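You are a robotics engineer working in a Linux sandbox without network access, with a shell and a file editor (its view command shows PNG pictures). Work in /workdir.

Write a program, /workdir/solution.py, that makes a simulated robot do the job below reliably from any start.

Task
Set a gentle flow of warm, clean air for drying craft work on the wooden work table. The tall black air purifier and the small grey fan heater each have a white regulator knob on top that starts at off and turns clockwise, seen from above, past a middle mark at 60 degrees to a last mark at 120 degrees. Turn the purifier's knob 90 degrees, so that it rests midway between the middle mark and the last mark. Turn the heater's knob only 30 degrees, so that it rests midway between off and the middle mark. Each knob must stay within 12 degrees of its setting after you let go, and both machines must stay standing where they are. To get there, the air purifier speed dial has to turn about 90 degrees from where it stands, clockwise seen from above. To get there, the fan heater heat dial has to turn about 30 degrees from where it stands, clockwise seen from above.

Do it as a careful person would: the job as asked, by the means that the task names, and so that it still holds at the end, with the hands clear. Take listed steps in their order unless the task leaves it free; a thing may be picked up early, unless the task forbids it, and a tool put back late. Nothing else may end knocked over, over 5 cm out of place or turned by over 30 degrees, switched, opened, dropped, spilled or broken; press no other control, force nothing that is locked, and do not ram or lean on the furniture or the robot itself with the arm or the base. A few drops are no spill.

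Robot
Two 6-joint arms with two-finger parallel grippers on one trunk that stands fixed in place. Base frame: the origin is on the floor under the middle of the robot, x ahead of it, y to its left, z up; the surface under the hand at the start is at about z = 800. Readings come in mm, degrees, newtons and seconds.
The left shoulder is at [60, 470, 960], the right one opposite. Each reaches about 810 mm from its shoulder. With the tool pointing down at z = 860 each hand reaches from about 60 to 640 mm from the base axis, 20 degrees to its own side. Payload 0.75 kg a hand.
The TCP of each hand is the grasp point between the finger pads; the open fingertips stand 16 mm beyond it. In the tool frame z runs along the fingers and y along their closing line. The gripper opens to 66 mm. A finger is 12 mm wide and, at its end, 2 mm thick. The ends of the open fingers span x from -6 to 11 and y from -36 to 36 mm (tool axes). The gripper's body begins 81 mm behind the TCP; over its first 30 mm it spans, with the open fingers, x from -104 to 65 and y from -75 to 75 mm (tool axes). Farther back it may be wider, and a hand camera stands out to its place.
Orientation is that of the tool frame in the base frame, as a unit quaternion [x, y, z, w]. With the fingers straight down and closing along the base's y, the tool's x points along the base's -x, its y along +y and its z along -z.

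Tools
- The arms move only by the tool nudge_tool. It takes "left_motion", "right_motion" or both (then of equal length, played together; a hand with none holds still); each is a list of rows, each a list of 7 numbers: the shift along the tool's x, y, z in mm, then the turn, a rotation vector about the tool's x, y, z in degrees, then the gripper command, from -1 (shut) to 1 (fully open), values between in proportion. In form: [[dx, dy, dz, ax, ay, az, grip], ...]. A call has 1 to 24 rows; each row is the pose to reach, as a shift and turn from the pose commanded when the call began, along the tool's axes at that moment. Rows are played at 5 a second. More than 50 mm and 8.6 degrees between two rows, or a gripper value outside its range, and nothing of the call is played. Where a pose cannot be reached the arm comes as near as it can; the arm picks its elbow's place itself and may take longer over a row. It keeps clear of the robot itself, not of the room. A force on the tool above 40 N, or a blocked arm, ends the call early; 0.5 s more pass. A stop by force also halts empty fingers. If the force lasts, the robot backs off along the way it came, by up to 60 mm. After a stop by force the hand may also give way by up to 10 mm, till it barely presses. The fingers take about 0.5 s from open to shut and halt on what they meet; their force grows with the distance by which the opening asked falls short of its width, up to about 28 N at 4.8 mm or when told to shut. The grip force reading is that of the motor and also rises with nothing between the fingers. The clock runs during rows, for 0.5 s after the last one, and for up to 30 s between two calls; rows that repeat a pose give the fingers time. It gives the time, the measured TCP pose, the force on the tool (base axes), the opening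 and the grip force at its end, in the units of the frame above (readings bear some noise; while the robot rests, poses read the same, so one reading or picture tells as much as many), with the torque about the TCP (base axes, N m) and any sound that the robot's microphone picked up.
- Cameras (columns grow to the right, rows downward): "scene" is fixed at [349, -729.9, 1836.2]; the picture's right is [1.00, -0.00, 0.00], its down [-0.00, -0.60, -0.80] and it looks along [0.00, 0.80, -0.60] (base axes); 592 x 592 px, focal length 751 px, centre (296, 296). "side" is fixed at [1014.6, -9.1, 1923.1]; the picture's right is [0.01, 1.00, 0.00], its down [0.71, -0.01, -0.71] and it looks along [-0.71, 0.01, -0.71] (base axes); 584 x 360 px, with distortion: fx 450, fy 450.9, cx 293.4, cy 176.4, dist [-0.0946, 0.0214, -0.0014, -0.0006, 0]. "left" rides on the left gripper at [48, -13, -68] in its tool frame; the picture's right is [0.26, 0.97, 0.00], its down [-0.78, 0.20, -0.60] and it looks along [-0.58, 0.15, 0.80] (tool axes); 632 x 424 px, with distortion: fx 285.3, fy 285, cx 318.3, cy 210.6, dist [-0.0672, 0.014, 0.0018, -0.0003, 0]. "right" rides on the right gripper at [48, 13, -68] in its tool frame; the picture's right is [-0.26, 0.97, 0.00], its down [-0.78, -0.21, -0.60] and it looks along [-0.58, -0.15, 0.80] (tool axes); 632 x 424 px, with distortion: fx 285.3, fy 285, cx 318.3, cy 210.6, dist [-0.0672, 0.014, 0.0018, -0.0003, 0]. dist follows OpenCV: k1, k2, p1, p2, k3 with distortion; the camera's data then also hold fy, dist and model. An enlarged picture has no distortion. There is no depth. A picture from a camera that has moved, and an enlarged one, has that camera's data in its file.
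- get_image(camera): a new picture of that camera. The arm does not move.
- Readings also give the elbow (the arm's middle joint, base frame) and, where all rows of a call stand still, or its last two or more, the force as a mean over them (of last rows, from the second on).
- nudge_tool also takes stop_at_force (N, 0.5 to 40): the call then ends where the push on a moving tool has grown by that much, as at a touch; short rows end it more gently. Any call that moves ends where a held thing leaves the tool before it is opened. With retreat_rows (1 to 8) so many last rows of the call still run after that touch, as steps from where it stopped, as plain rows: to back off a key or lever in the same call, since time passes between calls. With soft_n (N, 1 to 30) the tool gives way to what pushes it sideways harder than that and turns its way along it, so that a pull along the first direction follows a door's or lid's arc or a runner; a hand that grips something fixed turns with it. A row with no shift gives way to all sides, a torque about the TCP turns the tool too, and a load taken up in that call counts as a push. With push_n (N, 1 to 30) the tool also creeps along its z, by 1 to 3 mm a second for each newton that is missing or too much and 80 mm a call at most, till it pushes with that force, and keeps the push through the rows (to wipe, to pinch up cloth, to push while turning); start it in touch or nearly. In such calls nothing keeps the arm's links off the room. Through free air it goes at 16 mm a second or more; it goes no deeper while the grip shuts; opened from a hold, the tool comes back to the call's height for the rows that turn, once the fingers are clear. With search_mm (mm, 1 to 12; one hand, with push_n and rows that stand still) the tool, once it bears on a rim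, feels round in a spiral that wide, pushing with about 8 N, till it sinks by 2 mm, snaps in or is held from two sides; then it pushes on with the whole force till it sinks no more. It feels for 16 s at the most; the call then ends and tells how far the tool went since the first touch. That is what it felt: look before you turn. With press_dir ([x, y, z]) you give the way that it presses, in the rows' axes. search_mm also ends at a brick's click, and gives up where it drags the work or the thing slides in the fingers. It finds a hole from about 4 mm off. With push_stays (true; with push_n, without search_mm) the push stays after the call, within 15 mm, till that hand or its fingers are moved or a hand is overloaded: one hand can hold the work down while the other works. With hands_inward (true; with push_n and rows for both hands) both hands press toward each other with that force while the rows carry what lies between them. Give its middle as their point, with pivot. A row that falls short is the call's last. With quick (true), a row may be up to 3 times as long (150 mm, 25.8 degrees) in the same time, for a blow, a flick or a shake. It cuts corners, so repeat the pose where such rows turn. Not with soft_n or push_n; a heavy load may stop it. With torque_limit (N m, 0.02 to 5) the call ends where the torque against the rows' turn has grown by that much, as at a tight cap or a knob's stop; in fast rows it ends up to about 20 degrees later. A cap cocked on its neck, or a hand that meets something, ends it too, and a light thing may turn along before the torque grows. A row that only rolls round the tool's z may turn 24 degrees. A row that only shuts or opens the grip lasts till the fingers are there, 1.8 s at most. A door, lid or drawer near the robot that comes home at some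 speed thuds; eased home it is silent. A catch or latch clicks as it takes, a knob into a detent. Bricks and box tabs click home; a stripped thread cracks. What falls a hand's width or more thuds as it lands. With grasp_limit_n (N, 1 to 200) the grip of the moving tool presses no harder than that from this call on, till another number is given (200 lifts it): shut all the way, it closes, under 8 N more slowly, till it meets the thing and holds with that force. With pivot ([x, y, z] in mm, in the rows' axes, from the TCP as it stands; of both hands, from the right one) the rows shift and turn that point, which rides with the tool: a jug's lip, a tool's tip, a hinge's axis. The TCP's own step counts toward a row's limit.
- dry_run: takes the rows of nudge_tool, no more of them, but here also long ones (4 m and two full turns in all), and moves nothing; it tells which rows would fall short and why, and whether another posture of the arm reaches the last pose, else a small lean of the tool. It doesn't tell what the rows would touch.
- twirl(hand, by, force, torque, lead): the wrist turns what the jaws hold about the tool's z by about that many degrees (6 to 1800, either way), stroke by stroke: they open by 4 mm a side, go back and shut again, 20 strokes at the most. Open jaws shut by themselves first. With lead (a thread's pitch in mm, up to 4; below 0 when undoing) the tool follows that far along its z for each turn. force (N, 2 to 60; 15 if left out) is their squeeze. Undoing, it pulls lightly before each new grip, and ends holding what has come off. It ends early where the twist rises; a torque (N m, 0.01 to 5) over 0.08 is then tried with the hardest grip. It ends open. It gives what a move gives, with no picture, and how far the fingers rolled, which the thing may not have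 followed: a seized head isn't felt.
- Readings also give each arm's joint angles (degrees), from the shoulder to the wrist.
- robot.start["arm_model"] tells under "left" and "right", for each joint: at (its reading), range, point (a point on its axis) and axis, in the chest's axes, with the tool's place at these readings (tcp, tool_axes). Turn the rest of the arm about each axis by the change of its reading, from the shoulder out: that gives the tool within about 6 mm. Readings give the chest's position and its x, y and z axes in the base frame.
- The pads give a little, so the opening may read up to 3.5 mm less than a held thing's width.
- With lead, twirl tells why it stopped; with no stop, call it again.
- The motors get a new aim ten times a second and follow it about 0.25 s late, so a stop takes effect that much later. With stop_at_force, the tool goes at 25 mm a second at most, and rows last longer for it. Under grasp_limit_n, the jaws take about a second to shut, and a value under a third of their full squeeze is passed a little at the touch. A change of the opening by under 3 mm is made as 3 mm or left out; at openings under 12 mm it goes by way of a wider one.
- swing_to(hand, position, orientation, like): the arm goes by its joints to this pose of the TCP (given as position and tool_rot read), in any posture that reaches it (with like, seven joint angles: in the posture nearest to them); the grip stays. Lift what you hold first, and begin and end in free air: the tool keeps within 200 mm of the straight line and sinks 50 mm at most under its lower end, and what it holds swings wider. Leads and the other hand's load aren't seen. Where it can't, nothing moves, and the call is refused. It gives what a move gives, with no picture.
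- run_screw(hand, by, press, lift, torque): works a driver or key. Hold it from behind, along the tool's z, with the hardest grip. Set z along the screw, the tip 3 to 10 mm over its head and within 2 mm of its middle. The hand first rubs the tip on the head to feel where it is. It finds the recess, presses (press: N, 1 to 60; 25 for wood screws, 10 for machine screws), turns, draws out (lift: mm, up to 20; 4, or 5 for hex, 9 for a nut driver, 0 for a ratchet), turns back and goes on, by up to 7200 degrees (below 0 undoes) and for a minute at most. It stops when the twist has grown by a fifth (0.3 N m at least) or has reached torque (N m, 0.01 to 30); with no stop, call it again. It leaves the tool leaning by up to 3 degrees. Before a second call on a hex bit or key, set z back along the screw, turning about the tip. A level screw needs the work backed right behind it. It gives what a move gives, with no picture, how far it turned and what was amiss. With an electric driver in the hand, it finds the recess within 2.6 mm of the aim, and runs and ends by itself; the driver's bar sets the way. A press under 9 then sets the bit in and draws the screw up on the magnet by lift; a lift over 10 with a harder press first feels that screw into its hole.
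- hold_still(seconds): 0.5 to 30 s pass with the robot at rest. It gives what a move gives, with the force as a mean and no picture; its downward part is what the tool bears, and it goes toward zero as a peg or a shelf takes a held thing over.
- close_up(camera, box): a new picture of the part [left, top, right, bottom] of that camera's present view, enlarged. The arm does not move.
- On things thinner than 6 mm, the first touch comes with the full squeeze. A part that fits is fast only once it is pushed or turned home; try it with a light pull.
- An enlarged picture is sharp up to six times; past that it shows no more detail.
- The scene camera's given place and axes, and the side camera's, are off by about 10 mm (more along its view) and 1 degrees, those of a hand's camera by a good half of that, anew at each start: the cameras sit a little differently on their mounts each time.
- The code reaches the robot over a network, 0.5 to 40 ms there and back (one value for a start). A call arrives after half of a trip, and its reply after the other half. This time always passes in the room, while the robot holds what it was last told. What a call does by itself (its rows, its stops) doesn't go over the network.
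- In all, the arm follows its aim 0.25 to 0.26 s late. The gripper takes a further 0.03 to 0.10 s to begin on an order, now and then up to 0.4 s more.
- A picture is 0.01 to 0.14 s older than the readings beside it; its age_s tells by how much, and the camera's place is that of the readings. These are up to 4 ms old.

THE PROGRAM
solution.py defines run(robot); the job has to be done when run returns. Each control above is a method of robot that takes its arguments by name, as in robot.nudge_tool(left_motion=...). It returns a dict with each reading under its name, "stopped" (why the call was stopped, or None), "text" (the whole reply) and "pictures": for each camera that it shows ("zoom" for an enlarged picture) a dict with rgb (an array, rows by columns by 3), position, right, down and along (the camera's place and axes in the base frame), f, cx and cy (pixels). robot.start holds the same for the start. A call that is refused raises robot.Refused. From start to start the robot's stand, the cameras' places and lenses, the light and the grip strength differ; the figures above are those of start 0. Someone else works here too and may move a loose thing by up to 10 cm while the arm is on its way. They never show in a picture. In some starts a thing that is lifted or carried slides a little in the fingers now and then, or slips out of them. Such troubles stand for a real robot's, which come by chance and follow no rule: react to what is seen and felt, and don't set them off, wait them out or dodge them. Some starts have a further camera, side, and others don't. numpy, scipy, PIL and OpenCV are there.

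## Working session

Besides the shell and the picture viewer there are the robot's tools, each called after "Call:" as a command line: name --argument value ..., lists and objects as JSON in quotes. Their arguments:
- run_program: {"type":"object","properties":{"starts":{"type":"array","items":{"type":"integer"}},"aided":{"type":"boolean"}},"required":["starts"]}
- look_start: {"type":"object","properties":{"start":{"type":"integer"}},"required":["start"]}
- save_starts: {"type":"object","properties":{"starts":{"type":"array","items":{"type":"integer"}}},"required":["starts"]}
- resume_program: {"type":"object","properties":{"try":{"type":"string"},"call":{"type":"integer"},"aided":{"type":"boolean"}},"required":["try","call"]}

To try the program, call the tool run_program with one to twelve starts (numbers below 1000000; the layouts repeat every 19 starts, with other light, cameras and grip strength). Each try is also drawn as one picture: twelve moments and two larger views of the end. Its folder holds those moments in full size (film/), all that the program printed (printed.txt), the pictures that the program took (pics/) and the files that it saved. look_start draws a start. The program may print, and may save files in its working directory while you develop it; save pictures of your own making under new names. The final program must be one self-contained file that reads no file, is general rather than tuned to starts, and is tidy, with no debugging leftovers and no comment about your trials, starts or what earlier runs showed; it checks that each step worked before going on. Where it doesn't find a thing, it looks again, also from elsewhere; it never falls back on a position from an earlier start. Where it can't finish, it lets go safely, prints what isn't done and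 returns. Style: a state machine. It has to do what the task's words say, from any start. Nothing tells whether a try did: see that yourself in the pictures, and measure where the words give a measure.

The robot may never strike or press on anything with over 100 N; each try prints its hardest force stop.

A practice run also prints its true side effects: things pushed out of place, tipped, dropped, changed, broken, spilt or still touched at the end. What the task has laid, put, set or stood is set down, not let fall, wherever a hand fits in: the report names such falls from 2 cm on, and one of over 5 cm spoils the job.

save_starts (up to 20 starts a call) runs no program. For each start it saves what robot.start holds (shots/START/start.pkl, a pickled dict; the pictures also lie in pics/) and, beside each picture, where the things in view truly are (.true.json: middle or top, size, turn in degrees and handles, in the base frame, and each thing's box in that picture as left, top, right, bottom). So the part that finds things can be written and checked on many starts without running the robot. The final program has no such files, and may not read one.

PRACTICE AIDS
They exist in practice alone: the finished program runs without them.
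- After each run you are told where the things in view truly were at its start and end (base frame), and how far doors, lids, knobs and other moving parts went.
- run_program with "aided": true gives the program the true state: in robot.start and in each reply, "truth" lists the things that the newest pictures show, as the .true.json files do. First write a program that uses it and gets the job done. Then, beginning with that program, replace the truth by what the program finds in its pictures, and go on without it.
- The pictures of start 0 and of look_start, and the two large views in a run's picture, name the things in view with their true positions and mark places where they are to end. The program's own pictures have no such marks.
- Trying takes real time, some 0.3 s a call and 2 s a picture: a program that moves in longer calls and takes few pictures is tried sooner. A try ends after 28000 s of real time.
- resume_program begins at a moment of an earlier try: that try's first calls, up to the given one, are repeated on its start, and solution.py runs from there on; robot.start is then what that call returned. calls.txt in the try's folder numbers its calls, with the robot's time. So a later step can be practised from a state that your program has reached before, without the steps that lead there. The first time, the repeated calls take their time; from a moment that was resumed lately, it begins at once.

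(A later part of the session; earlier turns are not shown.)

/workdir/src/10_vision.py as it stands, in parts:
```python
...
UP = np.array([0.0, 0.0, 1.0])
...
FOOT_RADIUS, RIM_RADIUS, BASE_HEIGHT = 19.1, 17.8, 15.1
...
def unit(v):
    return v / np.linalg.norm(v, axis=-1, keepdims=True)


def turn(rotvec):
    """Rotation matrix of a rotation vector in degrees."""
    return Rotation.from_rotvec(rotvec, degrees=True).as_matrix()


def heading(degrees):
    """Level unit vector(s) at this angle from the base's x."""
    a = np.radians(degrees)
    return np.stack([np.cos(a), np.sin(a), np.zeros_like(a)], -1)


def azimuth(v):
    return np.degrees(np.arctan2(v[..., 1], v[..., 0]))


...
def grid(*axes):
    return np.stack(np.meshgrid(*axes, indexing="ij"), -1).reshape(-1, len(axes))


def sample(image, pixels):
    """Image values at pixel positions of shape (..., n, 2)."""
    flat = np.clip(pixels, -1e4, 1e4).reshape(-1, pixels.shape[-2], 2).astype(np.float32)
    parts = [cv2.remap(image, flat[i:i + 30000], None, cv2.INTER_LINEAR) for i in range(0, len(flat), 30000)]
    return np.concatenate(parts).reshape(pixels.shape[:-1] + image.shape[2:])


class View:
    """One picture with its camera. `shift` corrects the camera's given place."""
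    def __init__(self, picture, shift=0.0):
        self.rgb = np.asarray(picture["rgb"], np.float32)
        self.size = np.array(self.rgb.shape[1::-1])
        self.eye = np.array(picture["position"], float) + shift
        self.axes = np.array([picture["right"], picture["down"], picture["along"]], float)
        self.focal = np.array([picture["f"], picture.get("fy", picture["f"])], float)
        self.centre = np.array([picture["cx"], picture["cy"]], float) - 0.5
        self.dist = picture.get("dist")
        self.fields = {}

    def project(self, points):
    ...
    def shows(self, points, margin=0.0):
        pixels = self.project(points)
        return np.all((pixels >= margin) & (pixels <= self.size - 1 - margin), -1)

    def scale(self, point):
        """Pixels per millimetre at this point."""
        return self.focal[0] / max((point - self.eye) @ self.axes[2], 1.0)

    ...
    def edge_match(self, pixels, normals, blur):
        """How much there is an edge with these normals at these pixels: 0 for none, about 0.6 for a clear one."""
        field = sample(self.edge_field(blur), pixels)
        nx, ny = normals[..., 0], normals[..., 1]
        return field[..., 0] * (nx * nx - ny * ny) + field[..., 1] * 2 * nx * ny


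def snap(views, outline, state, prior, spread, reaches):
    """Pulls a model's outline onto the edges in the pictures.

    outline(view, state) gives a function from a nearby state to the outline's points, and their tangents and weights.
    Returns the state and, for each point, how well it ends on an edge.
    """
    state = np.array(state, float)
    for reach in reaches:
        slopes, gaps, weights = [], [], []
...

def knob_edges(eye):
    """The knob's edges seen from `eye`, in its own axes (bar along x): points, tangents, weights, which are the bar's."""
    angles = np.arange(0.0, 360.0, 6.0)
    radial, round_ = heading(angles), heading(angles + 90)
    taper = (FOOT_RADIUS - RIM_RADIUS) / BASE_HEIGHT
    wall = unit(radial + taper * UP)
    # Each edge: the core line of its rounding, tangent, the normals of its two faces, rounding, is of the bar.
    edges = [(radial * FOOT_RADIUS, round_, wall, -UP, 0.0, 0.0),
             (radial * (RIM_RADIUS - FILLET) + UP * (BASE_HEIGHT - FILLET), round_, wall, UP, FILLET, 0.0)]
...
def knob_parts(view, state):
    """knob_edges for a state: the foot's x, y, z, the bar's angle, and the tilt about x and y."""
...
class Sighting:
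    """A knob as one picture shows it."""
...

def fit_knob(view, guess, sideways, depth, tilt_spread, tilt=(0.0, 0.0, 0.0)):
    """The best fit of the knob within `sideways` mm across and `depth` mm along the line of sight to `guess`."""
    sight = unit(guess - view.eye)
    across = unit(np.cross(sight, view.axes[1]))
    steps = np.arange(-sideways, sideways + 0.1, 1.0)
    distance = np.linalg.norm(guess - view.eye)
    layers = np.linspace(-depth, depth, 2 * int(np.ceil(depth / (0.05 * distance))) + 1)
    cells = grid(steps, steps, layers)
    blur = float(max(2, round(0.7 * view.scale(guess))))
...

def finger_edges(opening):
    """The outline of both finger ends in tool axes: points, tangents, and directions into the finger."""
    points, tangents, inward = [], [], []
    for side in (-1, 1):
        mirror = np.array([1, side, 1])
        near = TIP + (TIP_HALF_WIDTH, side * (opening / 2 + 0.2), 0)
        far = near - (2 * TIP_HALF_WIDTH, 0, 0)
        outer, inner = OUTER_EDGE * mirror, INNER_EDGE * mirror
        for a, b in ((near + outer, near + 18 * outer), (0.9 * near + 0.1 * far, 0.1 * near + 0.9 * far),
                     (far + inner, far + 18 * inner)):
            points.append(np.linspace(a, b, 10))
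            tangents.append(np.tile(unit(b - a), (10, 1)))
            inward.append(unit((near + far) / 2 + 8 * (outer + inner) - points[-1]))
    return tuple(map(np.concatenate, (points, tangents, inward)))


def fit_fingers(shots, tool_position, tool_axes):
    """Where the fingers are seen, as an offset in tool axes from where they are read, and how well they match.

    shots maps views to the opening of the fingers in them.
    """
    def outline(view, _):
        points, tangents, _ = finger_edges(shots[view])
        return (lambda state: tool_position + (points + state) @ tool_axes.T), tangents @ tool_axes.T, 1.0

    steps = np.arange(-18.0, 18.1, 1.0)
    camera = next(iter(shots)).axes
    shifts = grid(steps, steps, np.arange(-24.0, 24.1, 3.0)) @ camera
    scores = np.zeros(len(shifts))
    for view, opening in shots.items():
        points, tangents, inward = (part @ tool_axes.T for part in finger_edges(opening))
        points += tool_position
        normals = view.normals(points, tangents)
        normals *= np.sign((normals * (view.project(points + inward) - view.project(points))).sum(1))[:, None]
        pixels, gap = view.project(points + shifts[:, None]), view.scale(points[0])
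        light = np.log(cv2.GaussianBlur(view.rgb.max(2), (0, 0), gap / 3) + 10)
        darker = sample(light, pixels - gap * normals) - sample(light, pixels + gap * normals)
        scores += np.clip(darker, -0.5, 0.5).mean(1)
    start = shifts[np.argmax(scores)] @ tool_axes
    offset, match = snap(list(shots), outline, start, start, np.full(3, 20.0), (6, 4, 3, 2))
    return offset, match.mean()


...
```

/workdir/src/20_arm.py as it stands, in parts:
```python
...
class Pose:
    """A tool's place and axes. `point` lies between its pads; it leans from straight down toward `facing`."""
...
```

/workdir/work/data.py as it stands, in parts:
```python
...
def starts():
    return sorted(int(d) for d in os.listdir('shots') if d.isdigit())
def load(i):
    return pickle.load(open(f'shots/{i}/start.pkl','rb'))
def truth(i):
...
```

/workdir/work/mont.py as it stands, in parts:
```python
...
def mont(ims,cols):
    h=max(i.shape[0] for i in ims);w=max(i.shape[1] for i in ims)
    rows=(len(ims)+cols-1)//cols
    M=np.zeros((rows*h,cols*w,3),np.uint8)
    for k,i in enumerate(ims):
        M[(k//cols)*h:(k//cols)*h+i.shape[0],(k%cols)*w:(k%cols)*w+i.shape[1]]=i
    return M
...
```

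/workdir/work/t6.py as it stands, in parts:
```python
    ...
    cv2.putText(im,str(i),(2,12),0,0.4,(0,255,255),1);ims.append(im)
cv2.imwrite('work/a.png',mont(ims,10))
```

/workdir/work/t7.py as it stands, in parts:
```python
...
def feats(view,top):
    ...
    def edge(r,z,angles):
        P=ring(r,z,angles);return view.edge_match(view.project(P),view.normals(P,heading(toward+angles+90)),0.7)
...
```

```bash
cd /workdir; cat > work/t8.py <<'E'
import pickle,numpy as np
from scipy.optimize import minimize
from scipy.special import logsumexp
np.set_printoptions(precision=2,suppress=True,linewidth=200)
R=pickle.load(open('work/feats.pkl','rb'))
names='near far top low cin cring cbody rough bright vsbody ringbody'.split()
def tr(F):
    F=F.astype(float).copy();F[:,2]=np.tanh(5*F[:,2]);F[:,3]=np.minimum(F[:,3],0);F[:,8]=np.minimum(F[:,8],0);F[:,9]=np.tanh(4*F[:,9]);return F
def ranks(w,m,show=True):
    out=[]
    for (i,cam,mm),(sp,F,d) in R.items():
        if mm!=m:continue
        s=tr(F)@w;r=None
        for k in range(12):
            j=np.argmax(s)
            if d[j]<8:r=k;break
            s[np.linalg.norm(sp-sp[j],axis=1)<30]=-1e9
        if r!=0:out.append((i,cam,r,round(float(d.min()),1)))
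    return out
if __name__=='__main__':
  for m in('purifier','heater'):
    D=[(tr(F)[(d<3)|(d>20)],d[(d<3)|(d>20)]<3) for (i,c,mm),(sp,F,d) in R.items() if mm==m and (d<3).any()]
    P=np.array([F[p][np.argmax(F[p][:,0]+F[p][:,1])] for F,p in D]);print(m,len(D),names);print(np.percentile(P,[0,5,50,95,100],axis=0))
    def loss(w):
        L=0.002*w@w;g=0.004*w
        for F,p in D:
            s=F@w;a=logsumexp(s);b=logsumexp(s[p]);L+=a-b;g=g+np.exp(s-a)@F-np.exp(s[p]-b)@F[p]
        return L,g
    w=minimize(loss,np.zeros(11),jac=True).x;print(w);print(ranks(w,m))
E
python work/t8.py
```

```text
purifier 158 ['near', 'far', 'top', 'low', 'cin', 'cring', 'cbody', 'rough', 'bright', 'vsbody', 'ringbody']
[[ 0.34  0.14  0.86 -0.33  0.    0.01  0.01  0.07 -0.07  0.91  0.  ]
 [ 0.4   0.25  0.99  0.    0.01  0.02  0.02  0.09  0.    0.99  0.01]
 [ 0.69  0.47  1.    0.    0.04  0.04  0.04  0.24  0.    1.    0.05]
 [ 0.74  0.54  1.    0.    0.09  0.09  0.08  0.5   0.    1.    0.1 ]
 [ 0.74  0.58  1.    0.    0.12  0.12  0.11  0.71  0.    1.    0.15]]
[ 20.62  14.94   8.23  -3.2  -10.57 -13.24 -13.49  -1.95  10.74   4.69  -7.28]
[]
heater 157 ['near', 'far', 'top', 'low', 'cin', 'cring', 'cbody', 'rough', 'bright', 'vsbody', 'ringbody']
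[[-0.01 -0.05  0.22 -0.31  0.    0.01  0.01  0.05  0.    0.18  0.  ]
 [ 0.16  0.11  0.49 -0.22  0.01  0.02  0.02  0.09  0.    0.47  0.  ]
 [ 0.42  0.37  0.86  0.    0.03  0.04  0.05  0.18  0.    0.85  0.05]
 [ 0.59  0.54  0.92  0.    0.09  0.09  0.14  0.3   0.    0.95  0.17]
 [ 0.67  0.62  0.94  0.    0.11  0.1   0.21  0.59  0.    1.    0.76]]
[ 12.1   15.89   6.    -4.49 -18.45 -14.79 -12.79 -21.97  33.67  -1.11  -1.31]
[(1, 'side', 1, 0.8), (3, 'side', None, 2.4), (4, 'side', 1, 0.6), (6, 'side', 1, 0.6), (7, 'side', None, 0.2), (18, 'side', 8, 1.0), (21, 'side', 3, 2.4), (22, 'scene', None, 1.0), (23, 'side', None, 0.6), (25, 'side', 1, 0.7), (26, 'scene', None, 0.9), (27, 'scene', 1, 0.2), (31, 'scene', 4, 1.0), (33, 'side', 1, 0.8), (35, 'side', 1, 0.7), (36, 'side', 1, 0.9), (38, 'side', 1, 1.0), (1001, 'scene', None, 0.2), (1002, 'side', 11, 1.4), (1005, 'side', None, 0.4), (1007, 'side', 1, 0.4), (1013, 'side', 4, 0.3), (1016, 'scene', None, 0.8), (1020, 'scene', None, 0.5), (500002, 'side', 1, 0.3), (500008, 'scene', 1, 1.0), (500008, 'side', 1, 0.5), (500012, 'side', 3, 3.9), (500015, 'side', None, 1.0), (500017, 'side', 1, 0.7)]
```

```bash
cd /workdir; grep -h -o '"name": "fan heater",[^}]*' <(python -c "
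import json
print(json.dumps(json.load(open('shots/4/pics/000_scene.true.json'))))"); cat > work/t9.py <<'E'
import sys,time,pickle
sys.path.insert(0,'work');import data
exec(open('src/10_vision.py').read())
import t8
from scipy.optimize import minimize
from scipy.special import logsumexp
def handle(view,spots):
    light=np.log(cv2.GaussianBlur(view.rgb,(0,0),.8).mean(2)+30)
    best=np.full(len(spots),-9.)
    for yaw in np.arange(0,360,6.):
        line=np.outer(np.linspace(62,112,5),heading(yaw))+23*UP
        l=[sample(light,view.project(spots[:,None]+line+side*heading(yaw+90))) for side in(-14,0,14)]
        best=np.maximum(best,np.median(np.minimum(l[0],l[2])-l[1],1))
    return best
R={}
for (i,cam,m),(sp,F,d) in t8.R.items():
    if m!='heater':continue
    F=t8.tr(F);s=F@[12,15,6,-4,-18,-15,-12,-15,30,0,0];k=np.argsort(-s)[:1500];sp,F,d=sp[k],F[k],d[k]
    R[i,cam]=sp,np.c_[F,np.tanh(2*handle(View(data.load(i)['pictures'][cam]),sp.astype(float)))],d
pickle.dump(R,open('work/feats2.pkl','wb'))
E
python work/t9.py; cat > work/t10.py <<'E'
import pickle,numpy as np
from scipy.optimize import minimize
from scipy.special import logsumexp
np.set_printoptions(precision=2,suppress=True,linewidth=200)
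R=pickle.load(open('work/feats2.pkl','rb'))
def ranks(w):
    out=[]
    for (i,cam),(sp,F,d) in R.items():
        s=F@w;r=None
        for k in range(12):
            j=np.argmax(s)
            if d[j]<9:r=k;break
            s[np.linalg.norm(sp-sp[j],axis=1)<30]=-1e9
        if r!=0:out.append((i,cam,r,round(float(d.min()),1)))
    return out
D=[(F[(d<4)|(d>20)],d[(d<4)|(d>20)]<4) for (sp,F,d) in R.values() if (d<4).any()]
P=np.array([F[p][np.argmax(F[p][:,0]+F[p][:,1])] for F,p in D]);print(len(D));print(np.percentile(P,[0,5,50,95,100],axis=0))
def loss(w):
    L=0.002*w@w;g=0.004*w
    for F,p in D:
        s=F@w;a=logsumexp(s);b=logsumexp(s[p]);L+=a-b;g=g+np.exp(s-a)@F-np.exp(s[p]-b)@F[p]
    return L,g
w=minimize(loss,np.zeros(12),jac=True).x;print('near far top low cin cring cbody rough bright vsbody ringbody handle',w);print(ranks(w))
E
python work/t10.py
```

```text
158
[[ 0.08 -0.05 -0.11 -0.28  0.    0.01  0.01  0.05 -0.08 -0.24  0.    0.42]
 [ 0.16  0.12  0.47 -0.22  0.01  0.02  0.02  0.08  0.    0.47  0.    0.52]
 [ 0.45  0.38  0.87  0.    0.03  0.04  0.05  0.17  0.    0.85  0.05  0.74]
 [ 0.6   0.56  0.93  0.    0.09  0.09  0.14  0.3   0.    0.95  0.12  0.9 ]
 [ 0.67  0.63  0.94  0.    0.11  0.1   0.21  0.56  0.    1.    0.55  0.93]]
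near far top low cin cring cbody rough bright vsbody ringbody handle [ 16.76   7.78   3.06  -1.2  -16.55 -17.64 -16.09 -13.22  29.17  -3.01   0.45  17.94]
[(2, 'side', 1, 0.2), (3, 'side', None, 2.4), (21, 'side', 2, 2.4), (26, 'scene', None, 0.9), (30, 'side', 1, 0.3), (35, 'side', 1, 0.7), (38, 'side', 1, 1.0), (1001, 'scene', None, 0.2), (1009, 'side', None, 0.8), (1016, 'scene', 1, 0.8)]
```

```bash
cd /workdir; cat > work/t11.py <<'E'
import sys,pickle
sys.path.insert(0,'work');import data;from mont import mont
exec(open('src/10_vision.py').read())
np.set_printoptions(precision=2,suppress=True,linewidth=200)
R=pickle.load(open('work/feats2.pkl','rb'));w=np.array([16.76,7.78,3.06,-1.2,-16.55,-17.64,-16.09,-13.22,29.17,-3.01,.45,17.94]);ims=[]
for key in[(3,'side'),(21,'side'),(1009,'side'),(26,'scene'),(1001,'scene'),(1016,'scene')]:
    sp,F,d=R[key];s=F@w;v=View(data.load(key[0])['pictures'][key[1]]);im=v.rgb[:,:,::-1].astype(np.uint8).copy()
    j=np.argmax(np.where(d<5,s,-1e9));print(key,'true',F[j],round(s[j],1))
    for k in range(5):
        j=np.argmax(s);p=v.project(sp[j]+11*UP).astype(int);cv2.circle(im,tuple(p),10,(0,0,255),1);cv2.putText(im,str(k),tuple(p+8),0,.5,(0,0,255))
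        if k<2:print('      ',k,F[j],round(s[j],1))
        s[np.linalg.norm(sp-sp[j],axis=1)<30]=-1e9
    ims.append(im)
cv2.imwrite('work/a.png',mont(ims,3))
E
python work/t11.py
```

```text
(3, 'side') true [0.12 0.34 0.88 0.   0.09 0.09 0.13 0.56 0.   1.   0.49 0.77] 5.9
       0 [0.48 0.31 0.82 0.   0.07 0.09 0.12 0.14 0.   1.   0.5  0.75] 17.2
       1 [ 0.13  0.38  0.02 -0.01  0.05  0.07  0.03  0.12  0.    0.12  0.02  0.5 ] 9.6
(21, 'side') true [0.18 0.11 0.5  0.   0.03 0.02 0.03 0.06 0.   0.42 0.01 0.6 ] 12.8
       0 [0.53 0.2  1.   0.   0.02 0.03 0.03 0.24 0.   1.   0.08 0.55] 15.7
       1 [0.38 0.31 0.97 0.   0.02 0.06 0.03 0.35 0.   0.98 0.1  0.75] 15.6
(1009, 'side') true [0.38 0.43 0.84 0.   0.01 0.02 0.05 0.1  0.   0.98 0.29 0.74] 20.0
       0 [0.57 0.37 0.87 0.   0.01 0.02 0.05 0.09 0.   0.9  0.08 0.77] 23.7
       1 [ 0.1   0.28  0.98 -0.17  0.03  0.04  0.24  0.08  0.    0.35  0.4   0.59] 10.6
(26, 'scene') true [0.4  0.05 0.42 0.   0.04 0.05 0.04 0.28 0.   0.84 0.08 0.79] 14.1
       0 [0.23 0.15 0.84 0.   0.06 0.04 0.04 0.08 0.   0.88 0.09 0.81] 16.1
       1 [0.31 0.38 0.45 0.   0.04 0.06 0.04 0.29 0.   0.83 0.12 0.78] 14.8
(1001, 'scene') true [0.26 0.13 0.86 0.   0.04 0.04 0.04 0.23 0.   0.94 0.07 0.78] 14.2
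       0 [0.17 0.17 0.67 0.   0.04 0.03 0.03 0.15 0.   0.8  0.09 0.78] 14.4
       1 [0.26 0.28 0.85 0.   0.04 0.04 0.04 0.23 0.   0.9  0.07 0.71] 14.2
(1016, 'scene') true [0.29 0.1  0.41 0.   0.   0.02 0.03 0.23 0.   0.77 0.09 0.76] 14.5
       0 [0.2  0.16 0.69 0.   0.01 0.03 0.03 0.12 0.   0.82 0.1  0.81] 16.1
       1 [0.23 0.27 0.38 0.   0.   0.02 0.02 0.21 0.   0.77 0.11 0.8 ] 15.5
```

View /workdir/work/a.png

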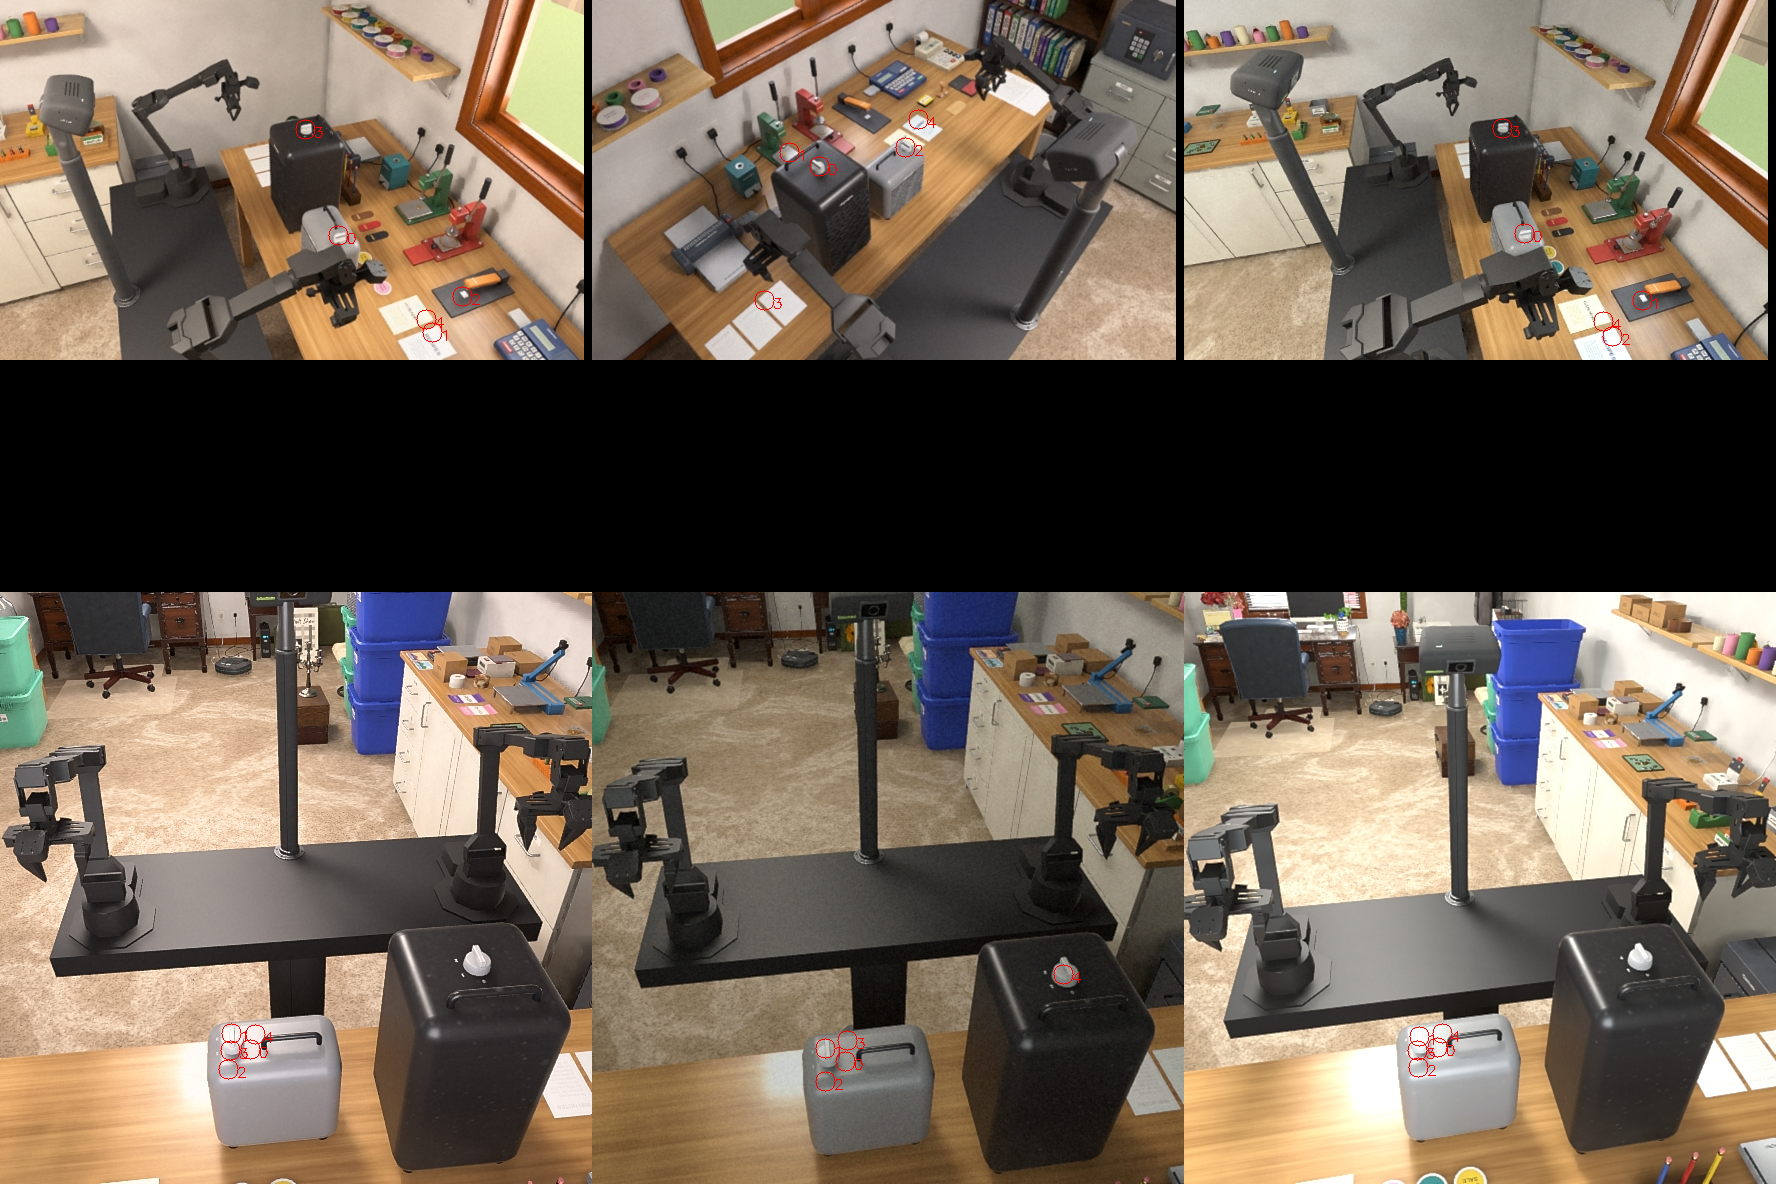

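```bash
cd /workdir; python - <<'E'
s=open('src/10_vision.py').read()
i=s.index('def fit_fingers(')
s=s[:i]+'''def fit_fingers(view, opening, tool):
    """Where the open fingers are seen, as an offset in tool axes from where they are read, and how well they match."""
    points, tangents, inward = (part @ tool.axes.T for part in finger_edges(opening))
    points += tool.position
    normals = view.normals(points, tangents)
    normals *= np.sign((normals * (view.project(points + inward) - view.project(points))).sum(1))[:, None]
    steps = np.arange(-20.0, 20.1, 1.0)
    shifts = grid(steps, steps, np.arange(-26.0, 26.1, 2.0)) @ view.axes
    pixels, gap = view.project(points + shifts[:, None]), view.scale(points[0])
    light = np.log(cv2.GaussianBlur(view.rgb.max(2), (0, 0), gap / 3) + 10)
    darker = sample(light, pixels - gap * normals) - sample(light, pixels + gap * normals)

    def outline(_):
        return (lambda offset: points + offset @ tool.axes.T), tangents, 1.0

    fits = [snap(view, outline, shift @ tool.axes, np.full(3, 20.0), (6, 4, 3, 2))
            for shift in best_apart(shifts, np.clip(darker, -0.5, 0.5).mean(1), 5.0, 4)]
    return max(((offset, match.mean()) for offset, match in fits), key=lambda fit: fit[1])


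def black_housing(view, spots):
    """How much darker than these spots their surroundings are, from 0 to 1."""
    around = spots[:, None] + 45 * heading(np.arange(0.0, 360.0, 30.0))
    return np.tanh(view.light(spots[:, None] + 18 * UP)[:, 0] - np.median(view.light(around), 1))


def black_handle(view, spots):
    """How clearly a dark handle leads away from these spots over a lighter housing, from 0 to 1."""
    best = np.zeros(len(spots))
    for angle in np.arange(0.0, 360.0, 6.0):
        line = spots[:, None] + np.outer(np.linspace(62, 112, 5), heading(angle)) + 23 * UP
        left, middle, right = (view.light(line + side * heading(angle + 90)) for side in (14, 0, -14))
        best = np.maximum(best, np.median(np.minimum(left, right) - middle, 1))
    return np.tanh(2 * best)


def knob_candidates(view, top, housing_cue, count):
    """Places at the height `top` that look like a white knob on a colourless housing, the likeliest first."""
    spots = grid(np.arange(200.0, 900.0, 2.5), np.arange(-650.0, 650.0, 2.5), [top])
    spots = spots[view.shows(spots + 10 * UP, 4)]
    spots = spots[view.colour(spots[:, None] + 15 * UP)[:, 0] < 0.25] if len(spots) else spots
    if not len(spots):
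        return []

    def arcs(radii, heights, angles):
        """Points round each spot, at angles counted from the side that faces the camera."""
        around = heading(azimuth(view.eye - spots)[:, None] + angles)
        return np.concatenate([spots[:, None] + r * around + z * UP for r in radii for z in heights], 1)

    def outline(radius, height, angles):
        points = arcs([radius], [height], angles)
        normals = view.normals(points, unit(np.cross(UP, points - spots[:, None])))
        return view.edge_match(view.project(points), normals, 0.7).mean(1)

    near = np.arange(-84.0, 85.0, 14.0)
    scores = outline(FOOT_RADIUS, 0, near) + 0.6 * outline(RIM_RADIUS, BASE_HEIGHT - 1, near + 180)
    keep = np.argsort(-scores)[:5000]
    spots, scores = spots[keep], scores[keep]
    knob, beside = arcs((6, 13), [17], np.arange(0.0, 360.0, 45.0)), arcs((25, 34), [0], near)
    below = arcs([40], (-20, -60, -100), near)
    white = np.percentile(view.light(knob), 70, axis=1)
    dim, usual, bright = np.percentile(view.light(beside), (15, 70, 85), axis=1)
    scores += 0.3 * np.tanh(5 * (white - usual)) - 0.5 * (bright - dim)
    scores += np.minimum(white - np.percentile(view.lightness, 75), 0) + housing_cue(view, spots)
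    scores -= sum(np.percentile(view.colour(part), 75, axis=1) for part in (knob, beside, below))
    return best_apart(spots, scores, 60.0, count)
'''
s=s.replace('''def sample(image, pixels):''','''def best_apart(places, scores, distance, count):
    """The best-scoring places that lie at least `distance` from each other."""
    chosen = []
    while len(places) and len(chosen) < count:
        chosen.append(places[np.argmax(scores)])
        far = np.linalg.norm(places - chosen[-1], axis=1) > distance
        places, scores = places[far], scores[far]
    return chosen


def sample(image, pixels):''')
s=s.replace('''        self.fields = {}
''','''        smooth = cv2.GaussianBlur(self.rgb, (0, 0), 0.8)
        self.lightness = np.log(smooth.mean(2) + 30)
        self.saturation = (smooth.max(2) - smooth.min(2)) / (smooth.max(2) + 30)
        self.fields = {}
''')
s=s.replace('''    def scale(self, point):''','''    def light(self, points):
        return sample(self.lightness, self.project(points))

    def colour(self, points):
        return sample(self.saturation, self.project(points))

    def scale(self, point):''')
i=s.index('def snap(');j=s.index('def knob_edges(')
s=s[:i]+'''def snap(view, outline, start, spread, reaches):
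    """Pulls a model's outline onto the picture's edges, looking for them within each of `reaches` pixels in turn.

    outline(state) gives a function from a nearby state to the outline's points, and their tangents and weights.
    Returns the state and, for each point, how well it ends on an edge.
    """
    state = start.copy()
    for reach in reaches:
        place, tangents, weights = outline(state)
        pixels, normals = view.project(place(state)), view.normals(place(state), tangents)
        offsets = np.arange(-reach, reach + 0.1, 0.25)
        match = view.edge_match(pixels[:, None] + offsets[:, None] * normals[:, None], normals[:, None], 1.0)
        gaps = offsets[np.argmax(match * np.exp(-0.25 * (offsets / reach) ** 2), 1)]
        weights = weights * np.clip(match.max(1) - 0.1, 0, 0.4) * (np.abs(gaps) < reach)
        slopes = np.stack([((view.project(place(state + d)) - pixels) * normals).sum(1) * 10
                           for d in 0.1 * np.eye(len(state))], 1)
        step = np.zeros(len(state))
        for _ in range(4):
            trust = weights / (1 + ((gaps - slopes @ step) / (0.4 * reach)) ** 2)
            step = np.linalg.solve(slopes.T @ (trust[:, None] * slopes) + np.diag(spread ** -2.0),
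                                   slopes.T @ (trust * gaps) + (start - state) / spread ** 2)
        state = state + step
    place, tangents, _ = outline(state)
    return state, view.edge_match(view.project(place(state)), view.normals(place(state), tangents), 1.0)


'''+s[j:]
i=s.index('def fit_knob(');j=s.index('def finger_edges(')
s=s[:i]+'''def fit_knob(view, guess, sideways, depth, tilt, tilt_spread):
    """The best fit of the knob within `sideways` mm across and `depth` mm along the line of sight to `guess`."""
    sight, distance = unit(guess - view.eye), np.linalg.norm(guess - view.eye)
    across = unit(np.cross(sight, view.axes[1]))
    steps = np.arange(-sideways, sideways + 0.1, 1.0)
    layer = 0.06 * distance
    layers = np.arange(-round(depth / layer), round(depth / layer) + 1)
    cells = grid(steps, steps, 2.0 * layers)
    cell_axes = np.array([across, np.cross(sight, across), sight * layer / 2])
    blur = float(max(2, round(0.7 * view.scale(guess))))

    def match(state, shifts, of_bar):
        place, tangents, weights, bar = knob_parts(view, state)
        keep = bar == of_bar
        points = place(state)[keep]
        edges = view.edge_match(view.project(points + shifts[:, None]), view.normals(points, tangents[keep]), blur)
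        return edges @ weights[keep] / weights[keep].sum()

    scores = match(np.r_[guess, azimuth(sight), tilt[:2]], cells @ cell_axes, False)
    spread = np.array([200, 200, 200, 100, tilt_spread, tilt_spread], float)
    reach = max(4.0, 1.5 * view.scale(guess))
    angles = np.arange(0.0, 180.0, 5.0)
    found = []
    for cell in best_apart(cells, scores, 4.5, 5):
        foot = guess + cell @ cell_axes
        bars = np.array([match(np.r_[foot, angle, tilt[:2]], np.zeros((1, 3)), True)[0] for angle in angles])
        peaks = np.flatnonzero((bars >= np.roll(bars, 1)) & (bars >= np.roll(bars, -1)))
        for angle in angles[peaks[np.argsort(-bars[peaks])[:2]]]:
            fit = snap(view, lambda state: knob_parts(view, state)[:3], np.r_[foot, angle, tilt[:2]], spread,
                       (reach, reach, 4, 4, 3, 2, 2))
            found.append(Sighting(view, *fit))
    return max(found, key=lambda sighting: sighting.quality)


'''+s[j:]
open('src/10_vision.py','w').write(s)
E
cat > work/t12.py <<'E'
import sys,time,pickle
sys.path.insert(0,'work');import data
exec(open('src/10_vision.py').read());exec(open('src/20_arm.py').read())
np.set_printoptions(precision=1,suppress=True,linewidth=200)
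M=[];O=[];T=[]
for i in data.starts():
    t=data.truth(i);s=data.load(i)
    for side in('left','right'):
        o,m=fit_fingers(View(s['pictures'][side]),66.,Pose(np.array(s[side+'_position']),Rotation.from_quat(s[side+'_tool_rot']).as_matrix()))
        M.append(m);O.append(o)
        if m<.5:print(i,side,'fingers',o,round(m,2))
    for cam in('scene','side'):
        v=View(s['pictures'][cam])
        for m,cue in(('purifier',black_housing),('heater',black_handle)):
            t0=time.time();c=np.array(knob_candidates(v,t[m][2],cue,5));T.append(time.time()-t0);l,u,r,b=t[m,cam]
            d=np.abs(v.project(c+11*UP)-[(l+r)/2,(u+b)/2]).max(axis=1)/v.scale(t[m])
            if d[0]>12:print(i,cam,m,d)
print(np.percentile(M,[0,5,50]),np.min(O,0),np.max(O,0),np.std(O,0),np.mean(T))
E
time python work/t12.py
```

```text
2 side heater [247.2   1.8 343.1 343.9 441. ]
15 side heater [203.9   0.6 344.1 366.6  68.5]
16 side heater [147.8   4.7 100.8 242.1 431. ]
18 side purifier [348.4   2.9  80.6 281.7 232.8]
21 side heater [406.5 304.2   2.2 202.4 288.2]
26 scene heater [ 27.2  16.5 397.1 127.6 288.8]
27 scene purifier [ 67.6  61.8 254.9 192.6  71.6]
30 side heater [276.7   2.4 374.3  58.1 247.9]
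35 side heater [270.4   3.2 375.2  65.2 190.2]
38 side heater [318.    1.8 315.3 406.9  67.2]
1005 side purifier [391.8   3.2 283.5  95.7 227.3]
1005 side heater [344.5 331.3  11.2  86.3 161.7]
1007 side purifier [364.3  60.9 222.   62.4   4. ]
500002 side heater [280.4   0.7 384.2  60.6 494.5]
500007 side purifier [123.1  95.6 185.8 258.7   5.4]
500007 side heater [279.9   0.   37.1 430.  288.7]
500009 left fingers [ 0.  -3.8 -2.5] 0.49
500012 side heater [319.4 413.7   9.7 310.6 111. ]
500013 side heater [ 15.9 365.8 189.3  68.6 726.7]
[0.5 0.5 0.7] [-13.5 -11.3 -14.7] [12.5  9.4 14. ] [5.  3.4 6. ] 0.9070860705798185
real	6m3.514s
user	6m1.528s
sys	0m37.262s
```

```bash
cd /workdir; python - <<'E'
s=open('src/10_vision.py').read()
i=s.index('def black_housing(');j=s.index('def black_handle(')
s=s[:i]+'''def black_housing(view, spots):
    """How much darker than these spots their surroundings are, from 0 to 1."""
    ring = heading(np.arange(0.0, 360.0, 30.0))
    knob = np.percentile(view.light(spots[:, None] + 10 * ring + 17 * UP), 70, axis=1)
    housing = np.concatenate([view.light(spots[:, None] + radius * ring) for radius in (50, 80)], 1)
    return np.tanh(2 * (knob - np.percentile(housing, 80, axis=1)))


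'''+s[j:]
open('src/10_vision.py','w').write(s)
E
cat > work/t13.py <<'E'
import sys,time,pickle
sys.path.insert(0,'work');import data;from mont import mont
exec(open('src/10_vision.py').read())
np.set_printoptions(precision=1,suppress=True,linewidth=200)
ims=[]
for i,cam,m in[(27,'scene','purifier'),(18,'side','purifier'),(1005,'side','purifier'),(1007,'side','purifier'),(500007,'side','purifier'),(2,'side','heater'),(16,'side','heater'),(1005,'side','heater'),(500012,'side','heater')]:
    t=data.truth(i);v=View(data.load(i)['pictures'][cam]);im=v.rgb[:,:,::-1].astype(np.uint8).copy()
    for k,c in enumerate(knob_candidates(v,t[m][2],black_housing if m=='purifier' else black_handle,4)):
        p=v.project(c+11*UP).astype(int);cv2.circle(im,tuple(p),14,(0,0,255),1);cv2.putText(im,str(k),tuple(p+12),0,.5,(0,0,255))
    cv2.putText(im,f'{i} {m}',(5,20),0,.6,(0,255,255),2);ims.append(im[:420])
cv2.imwrite('work/a.png',mont(ims,3))
E
python work/t13.py
```

```text
(no output)
```

View /workdir/work/a.png

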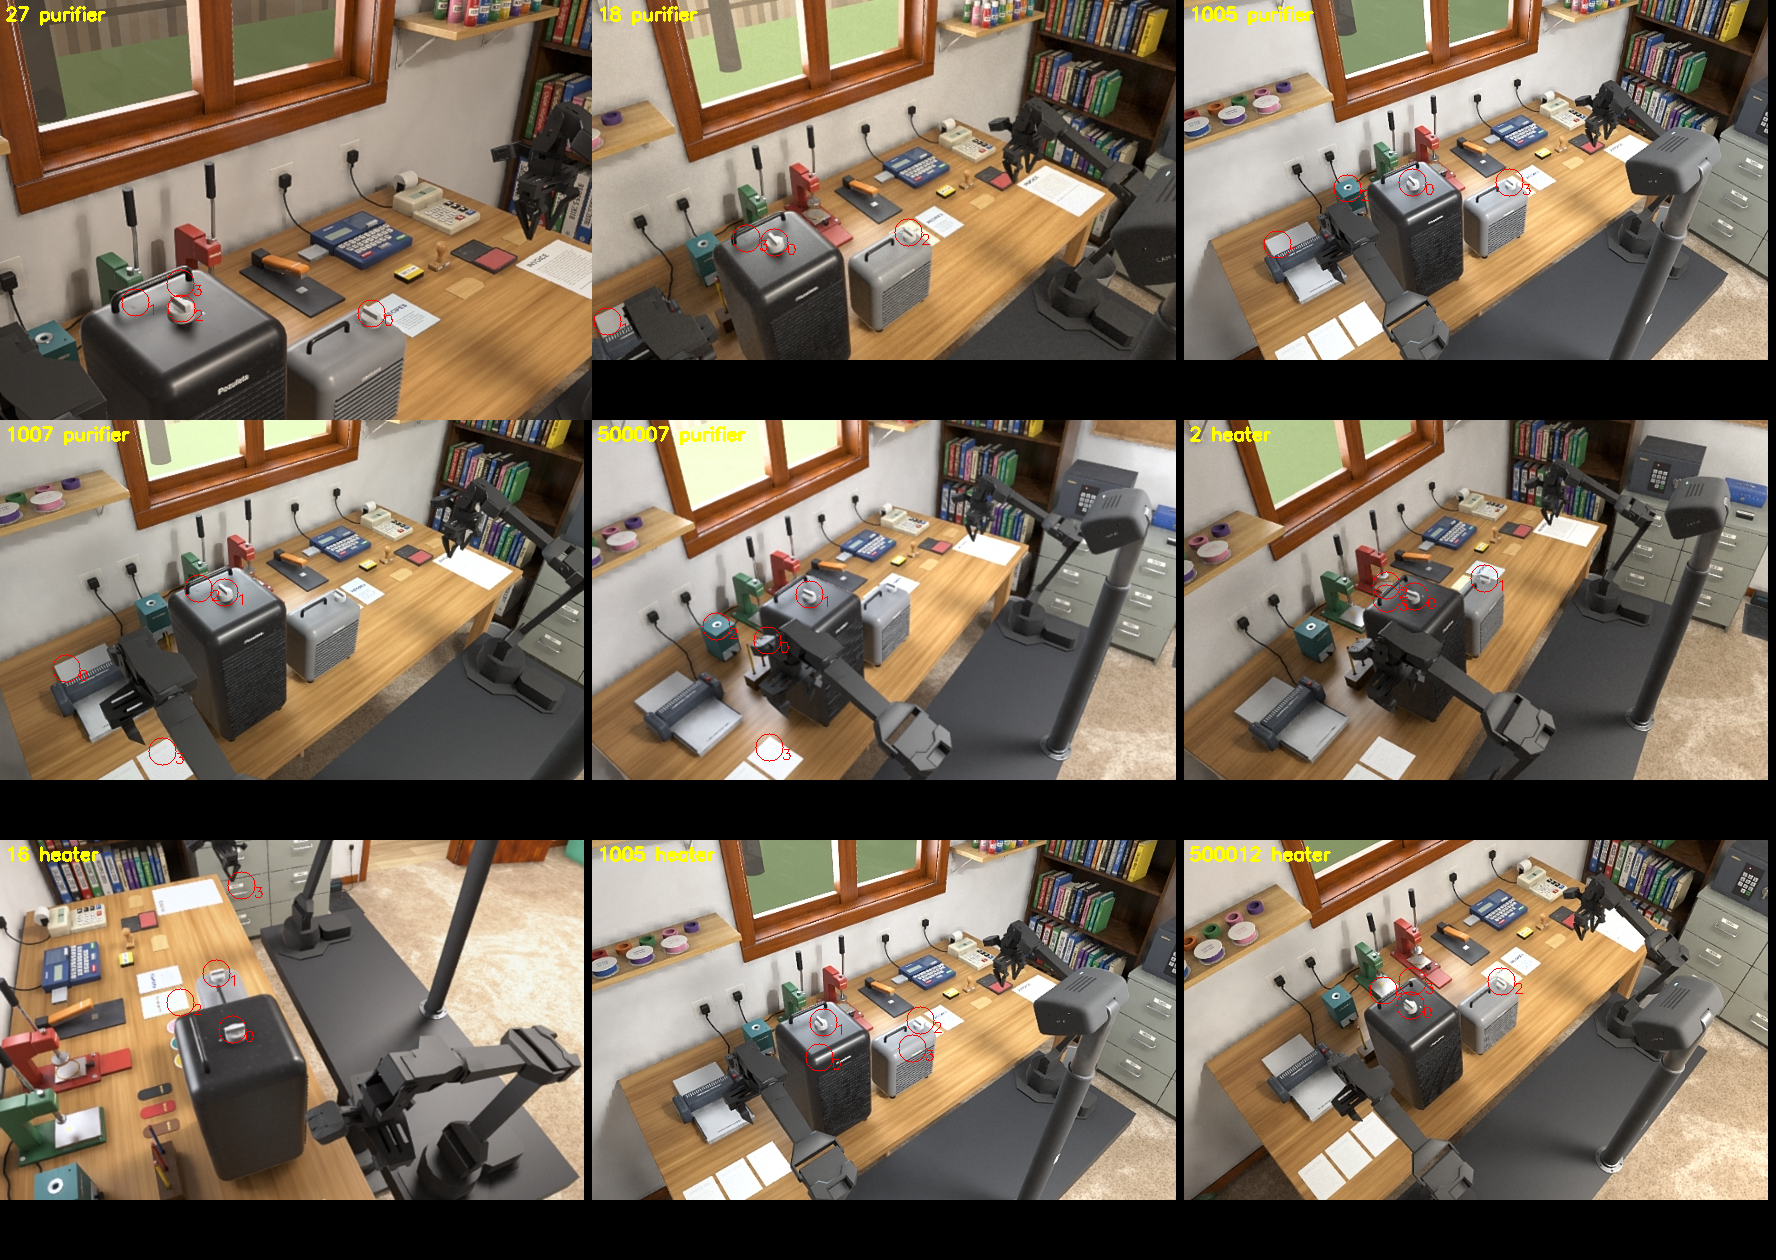

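Call:
run_program --starts '[2,26,27]' --aided true

```text
start 2: the program ran to its end; ended at 123 s after 86 calls; force stops 0; side effects: none; picture: runs/012_start2/film.png
truly, at the start (base frame, mm): air purifier speed dial middle [450.0, 200.0, 1204.0], turned to 0.0 degrees (shut 0.0, open 120.0); fan heater heat dial middle [420.0, -165.0, 1034.0], turned to 0.0 degrees (shut 0.0, open 120.0); air purifier middle [450.0, 200.0, 1011.0], turned -90.0 degrees; laminating pouch middle [406.0, 460.0, 800.0], turned -90.0 degrees; laminating pouch middle [406.0, 565.0, 800.0], turned -90.0 degrees; laminating pouch middle [406.0, 670.0, 800.0], turned -90.0 degrees
truly, at the end (base frame, mm): air purifier speed dial middle [450.0, 200.0, 1204.0], turned to 89.7 degrees (shut 0.0, open 120.0); fan heater heat dial middle [421.0, -165.0, 1034.0], turned to 30.4 degrees (shut 0.0, open 120.0); air purifier middle [450.0, 200.0, 1011.0], turned -90.0 degrees; laminating pouch middle [406.0, 460.0, 800.0], turned -90.0 degrees; laminating pouch middle [406.0, 565.0, 800.0], turned -90.0 degrees
truly, parts that move: air purifier speed dial turns from 0 (shut) to 120 (open) degrees: 0 at the start, 0 to 89.7 on the way, 89.7 at the end; fan heater heat dial turns from 0 (shut) to 120 (open) degrees: 0 at the start, 0 to 30.4 on the way, 30.4 at the end
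The air purifier's knob rests at 88 degrees.
The fan heater's knob rests at 28 degrees.

start 26: the program ran to its end; ended at 136 s after 95 calls; force stops 0; side effects: none; picture: runs/012_start26/film.png
truly, at the start (base frame, mm): air purifier speed dial middle [650.0, 200.0, 1204.0], turned to 0.0 degrees (shut 0.0, open 120.0); fan heater heat dial middle [620.0, -165.0, 1034.0], turned to 0.0 degrees (shut 0.0, open 120.0)
truly, at the end (base frame, mm): air purifier speed dial middle [650.0, 200.0, 1204.0], turned to 87.8 degrees (shut 0.0, open 120.0); fan heater heat dial middle [620.0, -165.0, 1034.0], turned to 28.5 degrees (shut 0.0, open 120.0)
truly, parts that move: air purifier speed dial turns from 0 (shut) to 120 (open) degrees: 0 at the start, 0 to 87.8 on the way, 87.8 at the end; fan heater heat dial turns from 0 (shut) to 120 (open) degrees: 0 at the start, 0 to 28.5 on the way, 28.5 at the end
The air purifier's knob rests at 86 degrees.
The fan heater's knob rests at 28 degrees.

start 27: the program ran to its end; ended at 120 s after 86 calls; force stops 0; side effects: none; picture: runs/012_start27/film.png
truly, at the start (base frame, mm): air purifier speed dial middle [450.0, 200.0, 1204.0], turned to 0.0 degrees (shut 0.0, open 120.0); fan heater heat dial middle [420.0, -165.0, 1034.0], turned to 0.0 degrees (shut 0.0, open 120.0); air purifier middle [450.0, 200.0, 1011.0], turned -90.0 degrees; laminating pouch middle [406.0, 460.0, 800.0], turned -90.0 degrees; laminating pouch middle [406.0, 565.0, 800.0], turned -90.0 degrees; laminating pouch middle [406.0, 670.0, 800.0], turned -90.0 degrees
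truly, at the end (base frame, mm): air purifier speed dial middle [450.0, 200.0, 1204.0], turned to 92.5 degrees (shut 0.0, open 120.0); fan heater heat dial middle [420.0, -165.0, 1034.0], turned to 30.2 degrees (shut 0.0, open 120.0); air purifier middle [450.0, 200.0, 1011.0], turned -90.0 degrees; laminating pouch middle [406.0, 460.0, 800.0], turned -90.0 degrees; laminating pouch middle [406.0, 565.0, 800.0], turned -90.0 degrees; laminating pouch middle [406.0, 670.0, 800.0], turned -90.0 degrees
truly, parts that move: air purifier speed dial turns from 0 (shut) to 120 (open) degrees: 0 at the start, 0 to 92.5 on the way, 92.5 at the end; fan heater heat dial turns from 0 (shut) to 120 (open) degrees: 0 at the start, 0 to 30.2 on the way, 30.2 at the end
The air purifier's knob rests at 91 degrees.
The fan heater's knob rests at 28 degrees.
```

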